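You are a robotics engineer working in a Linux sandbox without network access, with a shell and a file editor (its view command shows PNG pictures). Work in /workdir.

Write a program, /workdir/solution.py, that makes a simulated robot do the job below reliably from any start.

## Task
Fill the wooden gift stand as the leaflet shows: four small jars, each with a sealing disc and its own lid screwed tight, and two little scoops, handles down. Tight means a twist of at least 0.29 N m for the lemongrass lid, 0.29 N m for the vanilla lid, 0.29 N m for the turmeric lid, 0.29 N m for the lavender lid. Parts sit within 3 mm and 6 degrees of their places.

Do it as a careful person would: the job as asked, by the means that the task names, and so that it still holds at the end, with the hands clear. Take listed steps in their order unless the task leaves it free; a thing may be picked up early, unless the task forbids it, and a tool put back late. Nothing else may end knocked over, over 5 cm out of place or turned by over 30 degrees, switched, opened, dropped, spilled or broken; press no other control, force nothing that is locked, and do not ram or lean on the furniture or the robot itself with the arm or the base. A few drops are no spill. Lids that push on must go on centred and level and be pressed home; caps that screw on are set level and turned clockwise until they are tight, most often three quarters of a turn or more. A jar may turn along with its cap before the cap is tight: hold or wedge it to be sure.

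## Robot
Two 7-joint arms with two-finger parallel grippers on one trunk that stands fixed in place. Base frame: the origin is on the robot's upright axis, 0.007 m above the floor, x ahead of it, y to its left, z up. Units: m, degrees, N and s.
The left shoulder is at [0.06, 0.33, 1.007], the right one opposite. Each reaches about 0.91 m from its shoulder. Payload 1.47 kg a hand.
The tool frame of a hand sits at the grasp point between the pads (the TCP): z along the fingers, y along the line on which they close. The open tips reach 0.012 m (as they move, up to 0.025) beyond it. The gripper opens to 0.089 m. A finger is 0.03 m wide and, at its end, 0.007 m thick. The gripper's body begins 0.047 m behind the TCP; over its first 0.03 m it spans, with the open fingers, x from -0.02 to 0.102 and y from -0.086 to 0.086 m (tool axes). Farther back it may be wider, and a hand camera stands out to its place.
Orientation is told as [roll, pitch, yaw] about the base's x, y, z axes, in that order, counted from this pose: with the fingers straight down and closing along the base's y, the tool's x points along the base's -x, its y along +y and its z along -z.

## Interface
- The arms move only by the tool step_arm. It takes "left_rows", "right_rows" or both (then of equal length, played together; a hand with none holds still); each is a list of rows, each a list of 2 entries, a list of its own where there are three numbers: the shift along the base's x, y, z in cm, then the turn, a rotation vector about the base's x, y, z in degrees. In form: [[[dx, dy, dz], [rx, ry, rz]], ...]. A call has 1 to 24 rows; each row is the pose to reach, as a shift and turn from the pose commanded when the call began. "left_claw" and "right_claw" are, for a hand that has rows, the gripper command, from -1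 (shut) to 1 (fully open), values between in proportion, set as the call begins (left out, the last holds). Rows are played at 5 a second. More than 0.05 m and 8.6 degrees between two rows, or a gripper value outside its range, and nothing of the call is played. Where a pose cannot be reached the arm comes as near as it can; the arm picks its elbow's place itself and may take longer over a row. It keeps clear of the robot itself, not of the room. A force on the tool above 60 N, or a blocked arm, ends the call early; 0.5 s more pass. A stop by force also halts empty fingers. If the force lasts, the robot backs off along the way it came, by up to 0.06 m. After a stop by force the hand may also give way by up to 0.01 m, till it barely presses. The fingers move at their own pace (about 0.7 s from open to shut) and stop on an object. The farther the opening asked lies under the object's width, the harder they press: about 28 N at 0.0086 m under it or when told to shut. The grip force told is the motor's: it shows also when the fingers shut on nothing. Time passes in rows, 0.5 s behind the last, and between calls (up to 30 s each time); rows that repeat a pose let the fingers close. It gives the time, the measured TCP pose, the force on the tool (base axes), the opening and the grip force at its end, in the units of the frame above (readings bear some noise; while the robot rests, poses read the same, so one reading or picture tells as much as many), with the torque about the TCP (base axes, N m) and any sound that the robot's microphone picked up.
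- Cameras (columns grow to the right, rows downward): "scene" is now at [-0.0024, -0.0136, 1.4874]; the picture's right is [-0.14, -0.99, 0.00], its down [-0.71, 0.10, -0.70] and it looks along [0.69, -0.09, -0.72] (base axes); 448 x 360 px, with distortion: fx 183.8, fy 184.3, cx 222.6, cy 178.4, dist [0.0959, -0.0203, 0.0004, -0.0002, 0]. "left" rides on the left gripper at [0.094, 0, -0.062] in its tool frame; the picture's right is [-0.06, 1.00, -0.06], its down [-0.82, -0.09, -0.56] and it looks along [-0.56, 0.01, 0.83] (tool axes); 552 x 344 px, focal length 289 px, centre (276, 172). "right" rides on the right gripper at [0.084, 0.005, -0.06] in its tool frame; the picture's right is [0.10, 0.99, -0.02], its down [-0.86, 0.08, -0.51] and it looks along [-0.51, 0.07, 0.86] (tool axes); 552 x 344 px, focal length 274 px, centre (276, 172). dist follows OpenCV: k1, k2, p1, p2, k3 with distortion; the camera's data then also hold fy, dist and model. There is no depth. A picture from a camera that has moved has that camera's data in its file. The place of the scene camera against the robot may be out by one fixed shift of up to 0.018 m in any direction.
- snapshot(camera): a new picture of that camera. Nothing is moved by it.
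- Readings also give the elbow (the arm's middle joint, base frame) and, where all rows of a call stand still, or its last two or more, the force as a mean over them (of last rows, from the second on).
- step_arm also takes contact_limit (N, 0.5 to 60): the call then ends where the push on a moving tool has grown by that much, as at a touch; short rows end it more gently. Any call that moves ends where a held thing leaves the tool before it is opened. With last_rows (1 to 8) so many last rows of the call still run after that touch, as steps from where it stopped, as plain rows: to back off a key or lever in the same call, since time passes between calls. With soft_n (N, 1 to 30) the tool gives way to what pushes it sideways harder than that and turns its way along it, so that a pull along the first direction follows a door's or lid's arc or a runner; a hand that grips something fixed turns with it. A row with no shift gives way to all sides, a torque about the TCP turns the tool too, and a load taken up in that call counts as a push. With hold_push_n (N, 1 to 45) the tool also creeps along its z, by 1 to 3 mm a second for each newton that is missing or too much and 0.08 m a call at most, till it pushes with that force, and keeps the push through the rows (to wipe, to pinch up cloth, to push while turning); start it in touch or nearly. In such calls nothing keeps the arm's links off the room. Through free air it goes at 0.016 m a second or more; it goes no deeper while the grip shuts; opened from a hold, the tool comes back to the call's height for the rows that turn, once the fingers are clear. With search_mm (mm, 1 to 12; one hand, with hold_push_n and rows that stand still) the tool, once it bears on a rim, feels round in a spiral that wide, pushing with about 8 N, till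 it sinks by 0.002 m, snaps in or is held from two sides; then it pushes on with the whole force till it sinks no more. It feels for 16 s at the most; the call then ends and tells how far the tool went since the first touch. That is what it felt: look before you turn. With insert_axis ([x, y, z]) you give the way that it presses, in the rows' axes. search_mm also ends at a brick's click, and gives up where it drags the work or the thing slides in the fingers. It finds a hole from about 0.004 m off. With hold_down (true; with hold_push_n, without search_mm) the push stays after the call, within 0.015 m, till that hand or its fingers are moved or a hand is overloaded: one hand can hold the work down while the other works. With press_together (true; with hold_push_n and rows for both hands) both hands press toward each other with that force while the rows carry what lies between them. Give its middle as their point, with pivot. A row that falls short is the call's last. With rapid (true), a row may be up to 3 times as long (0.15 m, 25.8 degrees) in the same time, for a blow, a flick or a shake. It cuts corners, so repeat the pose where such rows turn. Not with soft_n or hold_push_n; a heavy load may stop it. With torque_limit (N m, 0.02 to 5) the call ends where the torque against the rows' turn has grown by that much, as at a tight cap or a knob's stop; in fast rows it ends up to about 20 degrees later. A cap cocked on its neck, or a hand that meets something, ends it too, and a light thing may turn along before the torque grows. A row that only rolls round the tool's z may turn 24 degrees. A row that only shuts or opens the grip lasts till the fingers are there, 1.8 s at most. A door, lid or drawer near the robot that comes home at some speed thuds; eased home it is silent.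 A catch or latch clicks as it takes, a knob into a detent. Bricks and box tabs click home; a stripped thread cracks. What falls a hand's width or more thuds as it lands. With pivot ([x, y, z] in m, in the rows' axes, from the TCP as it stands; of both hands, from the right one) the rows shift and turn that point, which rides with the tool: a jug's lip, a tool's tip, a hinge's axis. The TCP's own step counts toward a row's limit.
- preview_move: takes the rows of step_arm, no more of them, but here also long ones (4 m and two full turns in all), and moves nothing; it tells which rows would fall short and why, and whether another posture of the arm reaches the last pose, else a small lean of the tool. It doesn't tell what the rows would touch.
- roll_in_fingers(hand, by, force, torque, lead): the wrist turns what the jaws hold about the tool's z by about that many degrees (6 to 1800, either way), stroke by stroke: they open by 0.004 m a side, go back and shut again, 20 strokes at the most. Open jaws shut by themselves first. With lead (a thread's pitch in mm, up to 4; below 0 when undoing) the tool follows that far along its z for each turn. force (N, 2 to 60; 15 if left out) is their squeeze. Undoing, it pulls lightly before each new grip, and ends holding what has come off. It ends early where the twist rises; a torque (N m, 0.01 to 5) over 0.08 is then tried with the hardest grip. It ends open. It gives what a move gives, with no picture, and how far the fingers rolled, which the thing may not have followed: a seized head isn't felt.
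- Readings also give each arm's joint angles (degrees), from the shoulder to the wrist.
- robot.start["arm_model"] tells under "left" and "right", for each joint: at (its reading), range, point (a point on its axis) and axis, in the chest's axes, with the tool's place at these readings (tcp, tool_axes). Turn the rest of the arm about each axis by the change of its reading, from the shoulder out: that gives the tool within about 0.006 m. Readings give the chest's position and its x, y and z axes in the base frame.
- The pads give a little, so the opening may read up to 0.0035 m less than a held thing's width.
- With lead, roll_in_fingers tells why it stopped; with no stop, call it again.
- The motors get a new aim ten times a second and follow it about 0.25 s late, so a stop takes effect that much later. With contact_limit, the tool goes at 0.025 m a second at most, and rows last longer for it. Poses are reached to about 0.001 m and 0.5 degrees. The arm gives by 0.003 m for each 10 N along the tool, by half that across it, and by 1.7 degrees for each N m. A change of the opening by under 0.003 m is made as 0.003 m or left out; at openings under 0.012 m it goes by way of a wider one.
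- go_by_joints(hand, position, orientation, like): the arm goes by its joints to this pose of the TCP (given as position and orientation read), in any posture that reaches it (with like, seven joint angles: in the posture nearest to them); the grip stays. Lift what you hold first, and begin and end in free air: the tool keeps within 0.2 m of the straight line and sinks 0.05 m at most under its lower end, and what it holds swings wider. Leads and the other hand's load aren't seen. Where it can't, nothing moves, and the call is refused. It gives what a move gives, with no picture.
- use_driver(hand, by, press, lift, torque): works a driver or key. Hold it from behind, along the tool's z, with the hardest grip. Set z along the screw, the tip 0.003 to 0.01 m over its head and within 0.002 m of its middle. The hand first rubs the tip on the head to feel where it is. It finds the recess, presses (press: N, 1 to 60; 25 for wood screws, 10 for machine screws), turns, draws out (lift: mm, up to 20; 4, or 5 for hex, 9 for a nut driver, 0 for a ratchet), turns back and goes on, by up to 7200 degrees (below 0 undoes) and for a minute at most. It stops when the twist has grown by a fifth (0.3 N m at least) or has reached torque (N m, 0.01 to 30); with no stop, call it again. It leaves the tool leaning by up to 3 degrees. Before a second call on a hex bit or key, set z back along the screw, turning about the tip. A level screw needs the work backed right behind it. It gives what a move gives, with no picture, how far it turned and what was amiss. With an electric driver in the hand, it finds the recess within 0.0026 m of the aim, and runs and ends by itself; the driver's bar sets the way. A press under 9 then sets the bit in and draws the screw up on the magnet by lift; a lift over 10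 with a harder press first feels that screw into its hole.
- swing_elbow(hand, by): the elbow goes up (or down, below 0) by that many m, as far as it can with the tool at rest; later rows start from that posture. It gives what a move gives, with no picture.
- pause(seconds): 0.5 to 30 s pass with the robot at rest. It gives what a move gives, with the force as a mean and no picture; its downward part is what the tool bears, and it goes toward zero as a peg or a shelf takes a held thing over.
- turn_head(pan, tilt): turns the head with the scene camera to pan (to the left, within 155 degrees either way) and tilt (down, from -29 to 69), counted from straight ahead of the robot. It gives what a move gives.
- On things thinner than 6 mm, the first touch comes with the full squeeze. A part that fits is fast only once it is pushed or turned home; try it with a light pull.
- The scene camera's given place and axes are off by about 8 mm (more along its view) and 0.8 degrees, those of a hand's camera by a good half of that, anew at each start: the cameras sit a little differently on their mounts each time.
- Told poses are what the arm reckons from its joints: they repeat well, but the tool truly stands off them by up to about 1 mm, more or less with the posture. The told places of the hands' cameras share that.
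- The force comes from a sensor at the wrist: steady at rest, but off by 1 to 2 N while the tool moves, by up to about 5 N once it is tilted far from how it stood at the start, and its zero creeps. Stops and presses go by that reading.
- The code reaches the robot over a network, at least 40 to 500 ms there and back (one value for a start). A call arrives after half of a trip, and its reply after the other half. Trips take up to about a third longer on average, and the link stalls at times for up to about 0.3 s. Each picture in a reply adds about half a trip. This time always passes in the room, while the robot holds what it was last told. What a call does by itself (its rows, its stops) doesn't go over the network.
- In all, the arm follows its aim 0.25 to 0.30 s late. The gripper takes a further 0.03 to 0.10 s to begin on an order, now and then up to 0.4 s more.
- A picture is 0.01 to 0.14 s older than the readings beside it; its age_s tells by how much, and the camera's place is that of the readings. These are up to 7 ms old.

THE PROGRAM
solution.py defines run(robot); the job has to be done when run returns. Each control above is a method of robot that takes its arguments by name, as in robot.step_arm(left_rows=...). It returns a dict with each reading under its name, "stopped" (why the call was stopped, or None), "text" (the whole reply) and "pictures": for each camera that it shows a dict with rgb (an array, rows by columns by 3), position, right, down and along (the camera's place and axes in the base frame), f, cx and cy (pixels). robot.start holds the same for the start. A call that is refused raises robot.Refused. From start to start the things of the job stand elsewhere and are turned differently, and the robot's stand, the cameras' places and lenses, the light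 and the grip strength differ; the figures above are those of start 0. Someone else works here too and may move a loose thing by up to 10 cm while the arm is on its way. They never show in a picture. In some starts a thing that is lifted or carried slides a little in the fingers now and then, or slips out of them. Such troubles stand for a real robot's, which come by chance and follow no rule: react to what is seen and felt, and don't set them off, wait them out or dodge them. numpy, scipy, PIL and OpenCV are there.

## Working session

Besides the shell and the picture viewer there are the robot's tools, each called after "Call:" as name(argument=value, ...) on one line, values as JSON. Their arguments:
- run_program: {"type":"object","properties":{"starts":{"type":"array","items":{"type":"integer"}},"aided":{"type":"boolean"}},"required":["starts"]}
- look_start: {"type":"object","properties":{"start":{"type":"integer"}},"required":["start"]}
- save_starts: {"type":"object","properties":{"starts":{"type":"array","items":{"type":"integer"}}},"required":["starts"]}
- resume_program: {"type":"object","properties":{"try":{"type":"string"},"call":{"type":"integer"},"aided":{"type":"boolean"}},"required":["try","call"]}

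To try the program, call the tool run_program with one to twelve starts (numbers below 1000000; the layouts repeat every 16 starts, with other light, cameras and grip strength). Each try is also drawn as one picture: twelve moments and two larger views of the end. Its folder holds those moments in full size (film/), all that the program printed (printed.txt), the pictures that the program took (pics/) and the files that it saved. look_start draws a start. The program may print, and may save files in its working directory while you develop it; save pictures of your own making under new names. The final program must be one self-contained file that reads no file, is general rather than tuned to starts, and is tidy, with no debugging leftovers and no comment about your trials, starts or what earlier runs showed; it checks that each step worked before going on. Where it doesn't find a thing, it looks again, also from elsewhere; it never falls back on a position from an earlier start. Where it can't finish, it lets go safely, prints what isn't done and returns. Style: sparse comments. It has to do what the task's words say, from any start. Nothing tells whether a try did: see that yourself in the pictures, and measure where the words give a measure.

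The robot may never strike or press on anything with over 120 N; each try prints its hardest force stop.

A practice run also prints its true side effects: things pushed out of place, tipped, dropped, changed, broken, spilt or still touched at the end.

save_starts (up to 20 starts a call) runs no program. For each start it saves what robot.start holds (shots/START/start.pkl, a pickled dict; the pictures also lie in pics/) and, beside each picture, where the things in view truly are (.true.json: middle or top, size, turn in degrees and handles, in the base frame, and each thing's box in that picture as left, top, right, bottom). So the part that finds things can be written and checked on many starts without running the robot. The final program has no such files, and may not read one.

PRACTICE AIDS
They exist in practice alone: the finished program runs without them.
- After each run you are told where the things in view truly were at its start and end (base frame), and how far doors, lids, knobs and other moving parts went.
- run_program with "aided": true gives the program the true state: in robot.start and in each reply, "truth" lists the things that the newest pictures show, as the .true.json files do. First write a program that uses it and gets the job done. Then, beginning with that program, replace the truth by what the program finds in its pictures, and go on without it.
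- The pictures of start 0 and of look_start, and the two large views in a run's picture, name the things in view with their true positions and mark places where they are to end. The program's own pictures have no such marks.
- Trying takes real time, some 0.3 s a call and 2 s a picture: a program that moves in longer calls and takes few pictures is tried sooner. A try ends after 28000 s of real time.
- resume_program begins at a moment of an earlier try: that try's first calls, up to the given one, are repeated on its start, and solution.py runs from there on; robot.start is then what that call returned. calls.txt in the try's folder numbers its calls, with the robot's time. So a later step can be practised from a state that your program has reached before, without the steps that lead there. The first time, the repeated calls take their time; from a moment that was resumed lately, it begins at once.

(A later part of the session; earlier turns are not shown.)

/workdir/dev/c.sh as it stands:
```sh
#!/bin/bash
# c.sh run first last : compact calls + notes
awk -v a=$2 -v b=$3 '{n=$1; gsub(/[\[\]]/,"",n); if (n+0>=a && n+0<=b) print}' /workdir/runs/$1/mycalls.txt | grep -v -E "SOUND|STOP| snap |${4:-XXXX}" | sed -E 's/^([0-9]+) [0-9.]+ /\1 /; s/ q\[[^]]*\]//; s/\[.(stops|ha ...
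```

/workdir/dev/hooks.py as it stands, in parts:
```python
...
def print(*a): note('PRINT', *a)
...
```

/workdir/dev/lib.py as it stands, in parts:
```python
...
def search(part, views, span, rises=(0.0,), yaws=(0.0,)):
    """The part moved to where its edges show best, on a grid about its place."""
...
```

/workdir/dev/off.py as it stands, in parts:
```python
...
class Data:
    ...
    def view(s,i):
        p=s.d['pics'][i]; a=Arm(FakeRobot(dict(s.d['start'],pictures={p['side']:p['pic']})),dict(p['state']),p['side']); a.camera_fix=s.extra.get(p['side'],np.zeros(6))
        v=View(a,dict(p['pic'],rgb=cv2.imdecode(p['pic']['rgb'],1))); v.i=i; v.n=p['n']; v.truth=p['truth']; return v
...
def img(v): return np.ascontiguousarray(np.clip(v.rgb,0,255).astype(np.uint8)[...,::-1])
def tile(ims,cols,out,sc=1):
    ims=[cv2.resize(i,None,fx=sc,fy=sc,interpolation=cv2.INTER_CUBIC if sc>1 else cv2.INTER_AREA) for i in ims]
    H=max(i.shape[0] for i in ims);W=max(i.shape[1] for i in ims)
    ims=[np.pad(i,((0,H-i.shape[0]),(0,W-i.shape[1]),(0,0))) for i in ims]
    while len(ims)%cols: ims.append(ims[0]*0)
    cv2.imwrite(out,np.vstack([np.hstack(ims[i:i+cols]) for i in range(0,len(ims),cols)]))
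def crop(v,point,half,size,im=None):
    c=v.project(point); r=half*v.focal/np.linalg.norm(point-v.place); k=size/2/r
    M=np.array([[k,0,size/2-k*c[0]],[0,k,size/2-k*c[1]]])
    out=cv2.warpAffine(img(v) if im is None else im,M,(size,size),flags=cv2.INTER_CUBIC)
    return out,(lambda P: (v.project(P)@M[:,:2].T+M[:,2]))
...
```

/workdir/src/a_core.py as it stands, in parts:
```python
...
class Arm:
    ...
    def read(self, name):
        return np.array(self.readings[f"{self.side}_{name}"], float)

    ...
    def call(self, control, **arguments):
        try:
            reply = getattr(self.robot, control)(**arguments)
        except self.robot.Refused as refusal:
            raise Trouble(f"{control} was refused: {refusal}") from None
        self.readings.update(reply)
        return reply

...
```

```bash
cd /workdir && cat > dev/discs.py <<'E'
import sys,re
for run in sys.argv[1:]:
    print('##',run); row=None
    for l in open(run+'/mycalls.txt'):
        if '== ' in l:
            if row: print(re.sub(r' +',' ',row).replace('[ ','[').replace('0.','.')[:230])
            row=l.split()[0]+' ' if l.strip().endswith('disc') else None
        if row is None: continue
        m=re.search(r'\] (take|load|inspect) disc.*ERR (\[.*?\]) t(\d+)',l)
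        if m: row+=f"{m[1][0]}{m[2]}{'t'+m[3] if m[3]!='0' else ''} "
        m=re.search(r'\] lower \[.*?\] (-?[\d.]+) ERR (\[.*?\]) t(\d+)',l)
        if m: row+=f"LOW{float(m[1]):.1f}{m[2]}t{m[3]} "
        if 'left the tool' in l and 'STOP' in l: row+='! '
        m=re.search(r' w(0.04\d+)/([\d.]+)',l)
        if m and ' w' not in row: row+=f' w{1000*float(m[1]):.1f}/{m[2]} '
E
python3 dev/discs.py runs/016_start{0,1,4,10}
```

```text
## runs/016_start0
[135] t[-.8 -.5 .8] w49.1/1.0 l[-1.1 -.3 2.4]t1 l[-1.5 -.3 2.7]t1 l[-1.4 -.6 2. ]t1 LOW-2.2[-.8 .1 .9]t10 i[-.7 -1.8 3.8]t10 
[156] t[-.1 -.6 .8] ! ! w49.1/.8 l[.7 .6 2.6] l[.4 . 2.9] l[. .4 1.8] LOW1.1[.6 . 5.2]t13 i[-1.4 -.6 -. ] 
[178] t[-.5 .5 .8] w49.7/1.2 l[-1. 1.1 1.2] l[-1.7 .5 .7]t1 l[-1.3 -.5 1. ]t1 LOW-.0[-.6 .1 .1]t6 i[.4 -1.2 3.7]t12 
[198] t[-.8 .4 .8] w49.1/.1 l[-1. -.3 .1] 
[213] t[-.8 -.2 .8] w49.7/2.4 ! ! l[-.2 .4 2.4]t2 l[-1.2 -.4 1.7]t2 l[-.6 .1 1.5]t2 LOW1.4[-.9 -.1 3.5]t7 i[-1.2 -.2 -.7] 
## runs/016_start1
[137] t[-.3 .2 -.4] w49.8/.9 l[.3 -.2 1.1] l[-.4 -.9 .6] l[-.1 -.2 .9] LOW-3.1[. .3 .8]t10 i[-.1 .6 .9] 
[157] t[.5 -.2 -.4] w49.0/1.0 ! l[1.2 -.2 -.1] l[.9 .4 .2] l[.6 1.3 -.7] LOW-2.2[1. .5 1.7]t0 i[.4 .1 -.1] 
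[178] t[.3 .3 -.4] w49.8/1.4 l[-.6 -.2 1.5] l[.2 -.7 1.9]t1 l[-.2 -.2 2.1] LOW-4.7[.3 -.4 .2]t0 i[.3 -.6 .1] 
[198] t[.2 . -.4] w49.0/1.1 l[.1 . 2.5] l[-.7 -. 1.4] l[. -.3 1.7] LOW-3.0[-.3 -. .9]t11 i[.5 .5 -. ] 
## runs/016_start4
[134] t[.1 -.3 .5] w49.1/1.2 l[. -.8 2.1]t1 l[-. -.5 2.7]t1 l[-.2 .2 2.6]t1 LOW-2.4[-.5 -.2 2.4]t4 i[.1 -.4 .1] 
[155] t[-.2 -.9 .5] w49.7/1.1 l[-. -1.1 1.5]t1 l[-.7 -.7 1.6]t1 l[-.9 -1. .8]t1 LOW-.4[-.3 . 3.4]t12 i[-. -. .6] 
[175] t[-.7 -.9 .5] w49.7/3.0 l[.3 -.1 2.8]t1 l[-.2 -.1 2. ]t1 l[.3 -.3 2.5]t1 LOW-2.1[.3 -.2 1.7]t11 i[.3 -1.1 -.1] 
[195] t[-.5 -.2 .5] ! l[-.1 1.3 -.5] l[36.7 -21.2 33.3] l[7.9 -83.8 1.3] LOW-6.4[85.3 2.4 -1.6]t0 i[84.8 2. -.3] 
## runs/016_start10
[161] t[-.2 .4 .3] ! ! w48.4/1.0 l[-.2 -.3 -.3]t1 l[-. .4 -.7]t1 l[-.8 -.4 -.4] LOW.6[-.5 .2 .1]t5 i[-.5 .1 .4] 
[184] t[-.7 .1 .3] w49.6/2.6 l[-.3 -.2 .7] l[-.9 .3 1.1]t1 l[-.9 -.6 .7] LOW.7[-1. -.2 1.3]t7 i[-.7 1. .5] 
[204] t[.5 1.1 .3] ! l[.1 .5 .1] l[-71.3 -107.5 23.7] l[-2.9 -81.6 4.7] LOW-6.2[-9. -84. -1.7]t0 i[-8.6 -84. .6] 
[225] t[-.1 .7 .3] w49.9/1.1 l[.5 -.3 .3] l[.7 .9 .4] l[.1 -.3 .8] LOW-.4[.4 .1 3.2]t13 i[.1 .9 .9] 
```

```bash
cd /workdir && cat > dev/pic.py <<'E'
# pic.py out half run:call[:name] ...  crops about the nearest true thing
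from off import *
out,half=sys.argv[1],float(sys.argv[2]); ims=[]; C={}
for a in sys.argv[3:]:
    run,n,*nm=a.split(':'); D=C.get(run) or C.setdefault(run,Data('/workdir/runs/'+run)); i=min(range(len(D.d['pics'])),key=lambda i:abs(D.d['pics'][i]['n']-int(n))); v=D.view(i)
    c=v.tool[0]+v.tool[1]@[0,0,0.025]
    if nm and nm[0]=='full': im=cv2.resize(img(v),(513,320))
    else:
        if nm:
            g=v.place+0.15*v.axes[:,2]; c=np.array(min([x for x in v.truth if x['name'].endswith(nm[0])],key=lambda x:np.linalg.norm(x['centre']-(c+g)/2))['centre'])
        im,_=crop(v,c,half,320)
    im=np.ascontiguousarray(im[::-1,::-1]); cv2.putText(im,f'{run[-7:]}:{v.n}',(3,12),0,0.45,(0,255,255)); ims.append(im)
tile(ims,min(len(ims),4 if ims[0].shape[1]<400 else 3),out)
E
python3 dev/pic.py tmp/a.png 0.04 016_start0:138:disc 016_start0:140:disc 016_start0:145 016_start0:149 016_start0:154:disc 016_start0:156:disc 016_start4:207 016_start4:209;  dev/c.sh 016_start4 200 209 "track" | cut -c1-150;  dev/c.sh 016_start10 210 216 "track" | cut -c1-150
```

```text
200 r [2] [.638 -.2892 .9544] [.1 25.1 16.3] F[.0 -.1 -.2] T.01 w.0599/.1 aling disc [.64 -.29 .905] y-170 t0 
201 r [4 7] [.638 -.2898 .9293] [.1 25.0 16.3] F[.0 -.2 -.1] T.02 w.0599/.1 aling disc [.64 -.29 .905] y-170 t0 
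202 r [2 .101] [.638 -.2899 .9297] [.1 25.1 159.9] F[-.1 -.2 2.1] T.02 w.05/2.9 aling disc [.639 -.29 .905] y-170 t0 
203 r [7] [.6385 -.2905 .9402] [.1 24.9 16.0] F[.1 .0 .0] T.0 w.0504/.0 aling disc [.638 -.291 .905] y-173 t0 row 3  LEFT
204 r [6] [.6381 -.2897 .9544] [.1 24.9 16.0] F[.2 .0 -.4] T.0 w.0504/.0 aling disc [.638 -.291 .905] y-173 t0 
[205] follow .3333 [ 1.1 .4 -1.6] .9167 [ -2. -.7 -25.7] .0000
[205] load disc ERR [-.1 1.3 -.5] t0 seal
206 r [21] [.6729 .0347 1.0242] [-.2 25.0 -15.2] F[.2 -.1 -.3] T.01 w.0504/.1 
[207] follow .4722 [ .2 -.2 4.2] .4444 [-8. 2.3 14. ] .0000
[207] load disc ERR [ 36.7 -21.2 33.3] t0 seal
[207] under .9236 [.2 .1] ERR [ .1 -.7 .5] t0 vani
208 r [4] [.721 .0584 1.0234] [.0 25.3 -15.0] F[.0 -.4 -.1] T.02 w.0504/.1 
[209] follow .4861 [-1.9 -.6 -4.2] .6528 [ 4.6 3.1 -22.2] .0000
[209] load disc ERR [ 7.9 -83.8 1.3] t0 seal
210 r [4 7] [.5675 -.4356 .9328] [-.1 15.1 119.9] F[-.5 .2 .0] T.0 w.0605/.0 aling disc [.568 -.439 .91] y173 t0 
211 r [2 .101] [.5673 -.4356 .9329] [.0 15.1 12.0] F[-.6 .3 -.2] T.0 w.0505/.0 aling disc [.568 -.438 .91] y173 t0 row 2  LEFT
212 r [3 .101] [.5673 -.4355 .933] [.0 15.1 12.0] F[-.5 .0 -.2] T.0 w.0505/.0 aling disc [.568 -.438 .91] y173 t0 
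213 r [7] [.5671 -.4358 .9582] [.0 15.1 12.0] F[-.4 .2 .0] T.0 w.0505/.0 aling disc [.568 -.438 .91] y173 t0 
[214] follow .2639 [-.9 1.1 -.9] .9722 [ 0. .8 -25.3] .0000
[214] load disc ERR [.1 .5 .1] t0 seal
215 r [13] [.5568 -.2019 1.0178] [.3 15.1 -159.8] F[-.3 .3 .0] T-.03 w.0505/.0 
[216] follow .4028 [-1.5 -1.4 -2. ] .3056 [ 4.5 -5.4 1.2] .0000
[216] load disc ERR [ -71.3 -107.5 23.7] t0 seal
[216] under .9306 [.2 .7] ERR [-.6 1.2 .3] t0 lave
```

View /workdir/tmp/a.png

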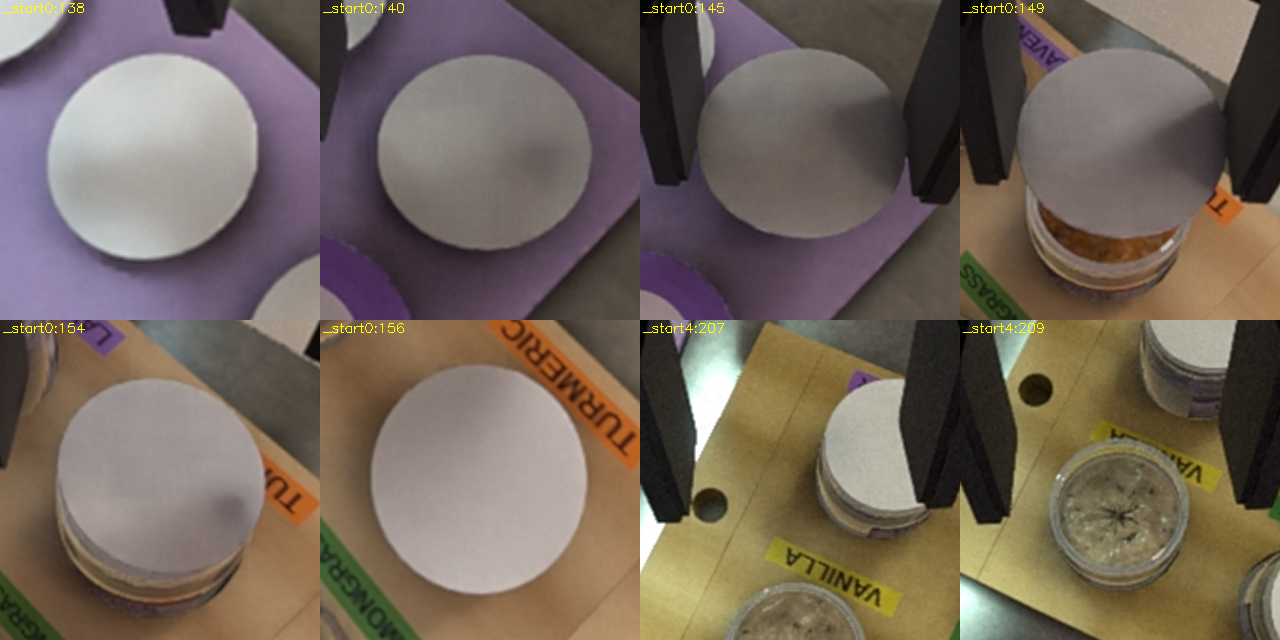

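```bash
cd /workdir && cat > dev/fol.py <<'E'
import sys,re,numpy as np
S={}
for run in sys.argv[1:]:
    L=open(run+'/log.txt').read().split('\n'); kind=''
    for i,l in enumerate(L):
        if '== ' in l: kind='closed' if 'tighten' in l else l.split()[-1]
        if '] follow' in l:
            v=[float(x) for x in re.findall(r'(?<![\d.])-?[01]\.\d{4}',l)][:2]; m=re.search(r'load .*ERR \[(.*)\]',L[i+1])
            e=np.abs(np.array(m[1].split(),float)).max() if m else -1
            S.setdefault((kind,'alarm' if e<0 else 'ok' if e<4 else 'BAD'),[]).append((max(v),run[-2:].strip('t')+':'+l.split()[0].strip('[]')))
        m=re.search(r'inspect ([a-z ]+) ([\d.]+) \[(.*?)\] ([\d.]+) ERR \[(.*)\] t(\d+)',l)
        if m:
            d=np.array(m[3].split(),float); good=np.abs(d-np.array(m[5].split(),float)).max()<2.2 and int(m[6])<3
            S.setdefault(('insp '+m[1],good),[]).append((float(m[2]),run[-2:].strip('t')+':'+l.split()[0].strip('[]')+f' {np.hypot(*d[:2]):.1f} {d[2]} {float(m[4]):.0f}'))
for k,v in sorted(S.items(),key=str):
    v.sort(); print(k,len(v),'med %.2f'%v[len(v)//2][0],' '.join('%.2f(%s)'%x for x in v[:7]))
E
python3 dev/fol.py runs/016_start*; python3 dev/pic.py tmp/a.png 0.035 $(grep -H "follow" runs/016_start{1,4,9}/log.txt | sed -E 's#runs/(.*)/log.txt:\[([0-9]+)\].*#\1:\2#' | awk -F: '($1=="016_start1"&&$2>630&&$2<640)||($1=="016_start4"&&$2>1385&&$2<1396)||($1=="016_start9"&&$2>870&&$2<882)')
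```

```text
('closed', 'BAD') 7 med 0.81 0.65(6:746) 0.72(8:569) 0.80(2:378) 0.81(4:1337) 0.81(4:1286) 0.84(4:747) 0.84(4:750)
('closed', 'ok') 111 med 0.70 0.53(1:511) 0.54(1:493) 0.56(1:413) 0.57(1:273) 0.57(1:347) 0.59(1:490) 0.60(1:380)
('disc', 'BAD') 4 med 0.65 0.40(10:216) 0.47(4:207) 0.65(10:218) 0.65(4:209)
('disc', 'alarm') 1 med 0.28 0.28(0:209)
('disc', 'ok') 93 med 0.62 0.42(0:169) 0.50(8:167) 0.51(0:243) 0.51(2:172) 0.53(0:241) 0.53(4:168) 0.56(1:209)
('insp closed jar', True) 14 med 0.93 0.88(1:294 0.8 -0.5 0) 0.89(0:441 0.2 -0.0 0) 0.90(0:735 1.2 0.4 0) 0.91(1:520 0.3 -0.3 2) 0.92(9:691 1.1 0.2 1) 0.92(9:766 0.7 0.3 1) 0.93(0:547 0.4 0.1 1)
('insp disc', False) 6 med 0.81 0.71(0:198 0.6 4.0 7) 0.72(0:252 1.0 -0.4 8) 0.79(4:216 1.0 -0.8 8) 0.81(0:156 0.3 4.1 9) 0.84(10:225 1.4 0.4 8) 0.95(9:155 0.3 4.6 10)
('insp disc', True) 26 med 0.94 0.60(4:175 1.4 0.2 3) 0.78(2:221 0.9 -1.3 7) 0.81(8:156 1.4 -1.4 9) 0.81(8:196 0.4 -0.5 4) 0.82(9:195 1.0 0.2 1) 0.83(10:184 0.8 0.3 4) 0.83(10:204 1.0 0.5 4)
('insp jar', True) 32 med 0.77 0.58(8:135 0.8 1.3 0) 0.63(4:134 1.0 0.1 0) 0.66(9:134 0.2 1.5 0) 0.66(1:94 0.4 0.1 0) 0.66(2:140 0.6 1.6 0) 0.67(0:115 0.6 0.5 0) 0.68(0:135 0.3 1.2 0)
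('insp lid', True) 24 med 0.92 0.74(0:590 0.7 0.8 3) 0.82(8:636 0.4 -0.1 0) 0.83(1:480 1.1 -0.3 0) 0.86(10:604 0.9 -0.1 2) 0.90(10:312 0.3 0.4 2) 0.90(9:734 1.3 0.1 0) 0.91(0:405 0.8 0.2 1)
('insp lid', np.False_) 4 med 0.87 0.76(4:738 0.5 4.3 2) 0.80(4:258 0.1 3.1 2) 0.87(4:1111 1.1 1.9 1) 0.96(4:1276 0.6 3.2 0)
('insp scoop', True) 8 med 0.96 0.82(10:974 0.6 -3.0 0) 0.83(9:955 0.7 -1.2 0) 0.90(0:868 0.6 -2.8 0) 0.94(1:627 0.8 -1.3 0) 0.96(2:1042 0.6 -2.9 0) 0.97(2:1062 0.3 -3.0 0) 1.00(0:848 0.4 -1.0 0)
('insp scoop', np.False_) 3 med 0.97 0.86(4:1463 0.4 1.5 0) 0.97(8:956 0.3 -1.5 0) 1.00(4:1381 0.6 -1.4 0)
('jar', 'ok') 97 med 0.77 0.46(10:154) 0.49(10:152) 0.66(4:87) 0.67(2:133) 0.67(2:131) 0.68(8:108) 0.68(10:112)
('lid', 'BAD') 2 med 0.80 0.78(9:224) 0.80(10:254)
('lid', 'ok') 168 med 0.76 0.60(6:397) 0.62(6:369) 0.68(10:410) 0.68(6:228) 0.69(6:230) 0.69(6:401) 0.69(0:451)
('scoop', 'BAD') 2 med 0.44 0.33(10:871) 0.44(9:876)
('scoop', 'alarm') 10 med 0.31 0.22(10:903) 0.25(9:878) 0.26(4:1422) 0.28(4:1392) 0.29(1:636) 0.31(10:873) 0.31(1:700)
('scoop', 'ok') 39 med 0.42 0.33(1:698) 0.35(1:666) 0.35(4:1456) 0.38(0:857) 0.38(1:616) 0.38(1:618) 0.38(1:620)
```

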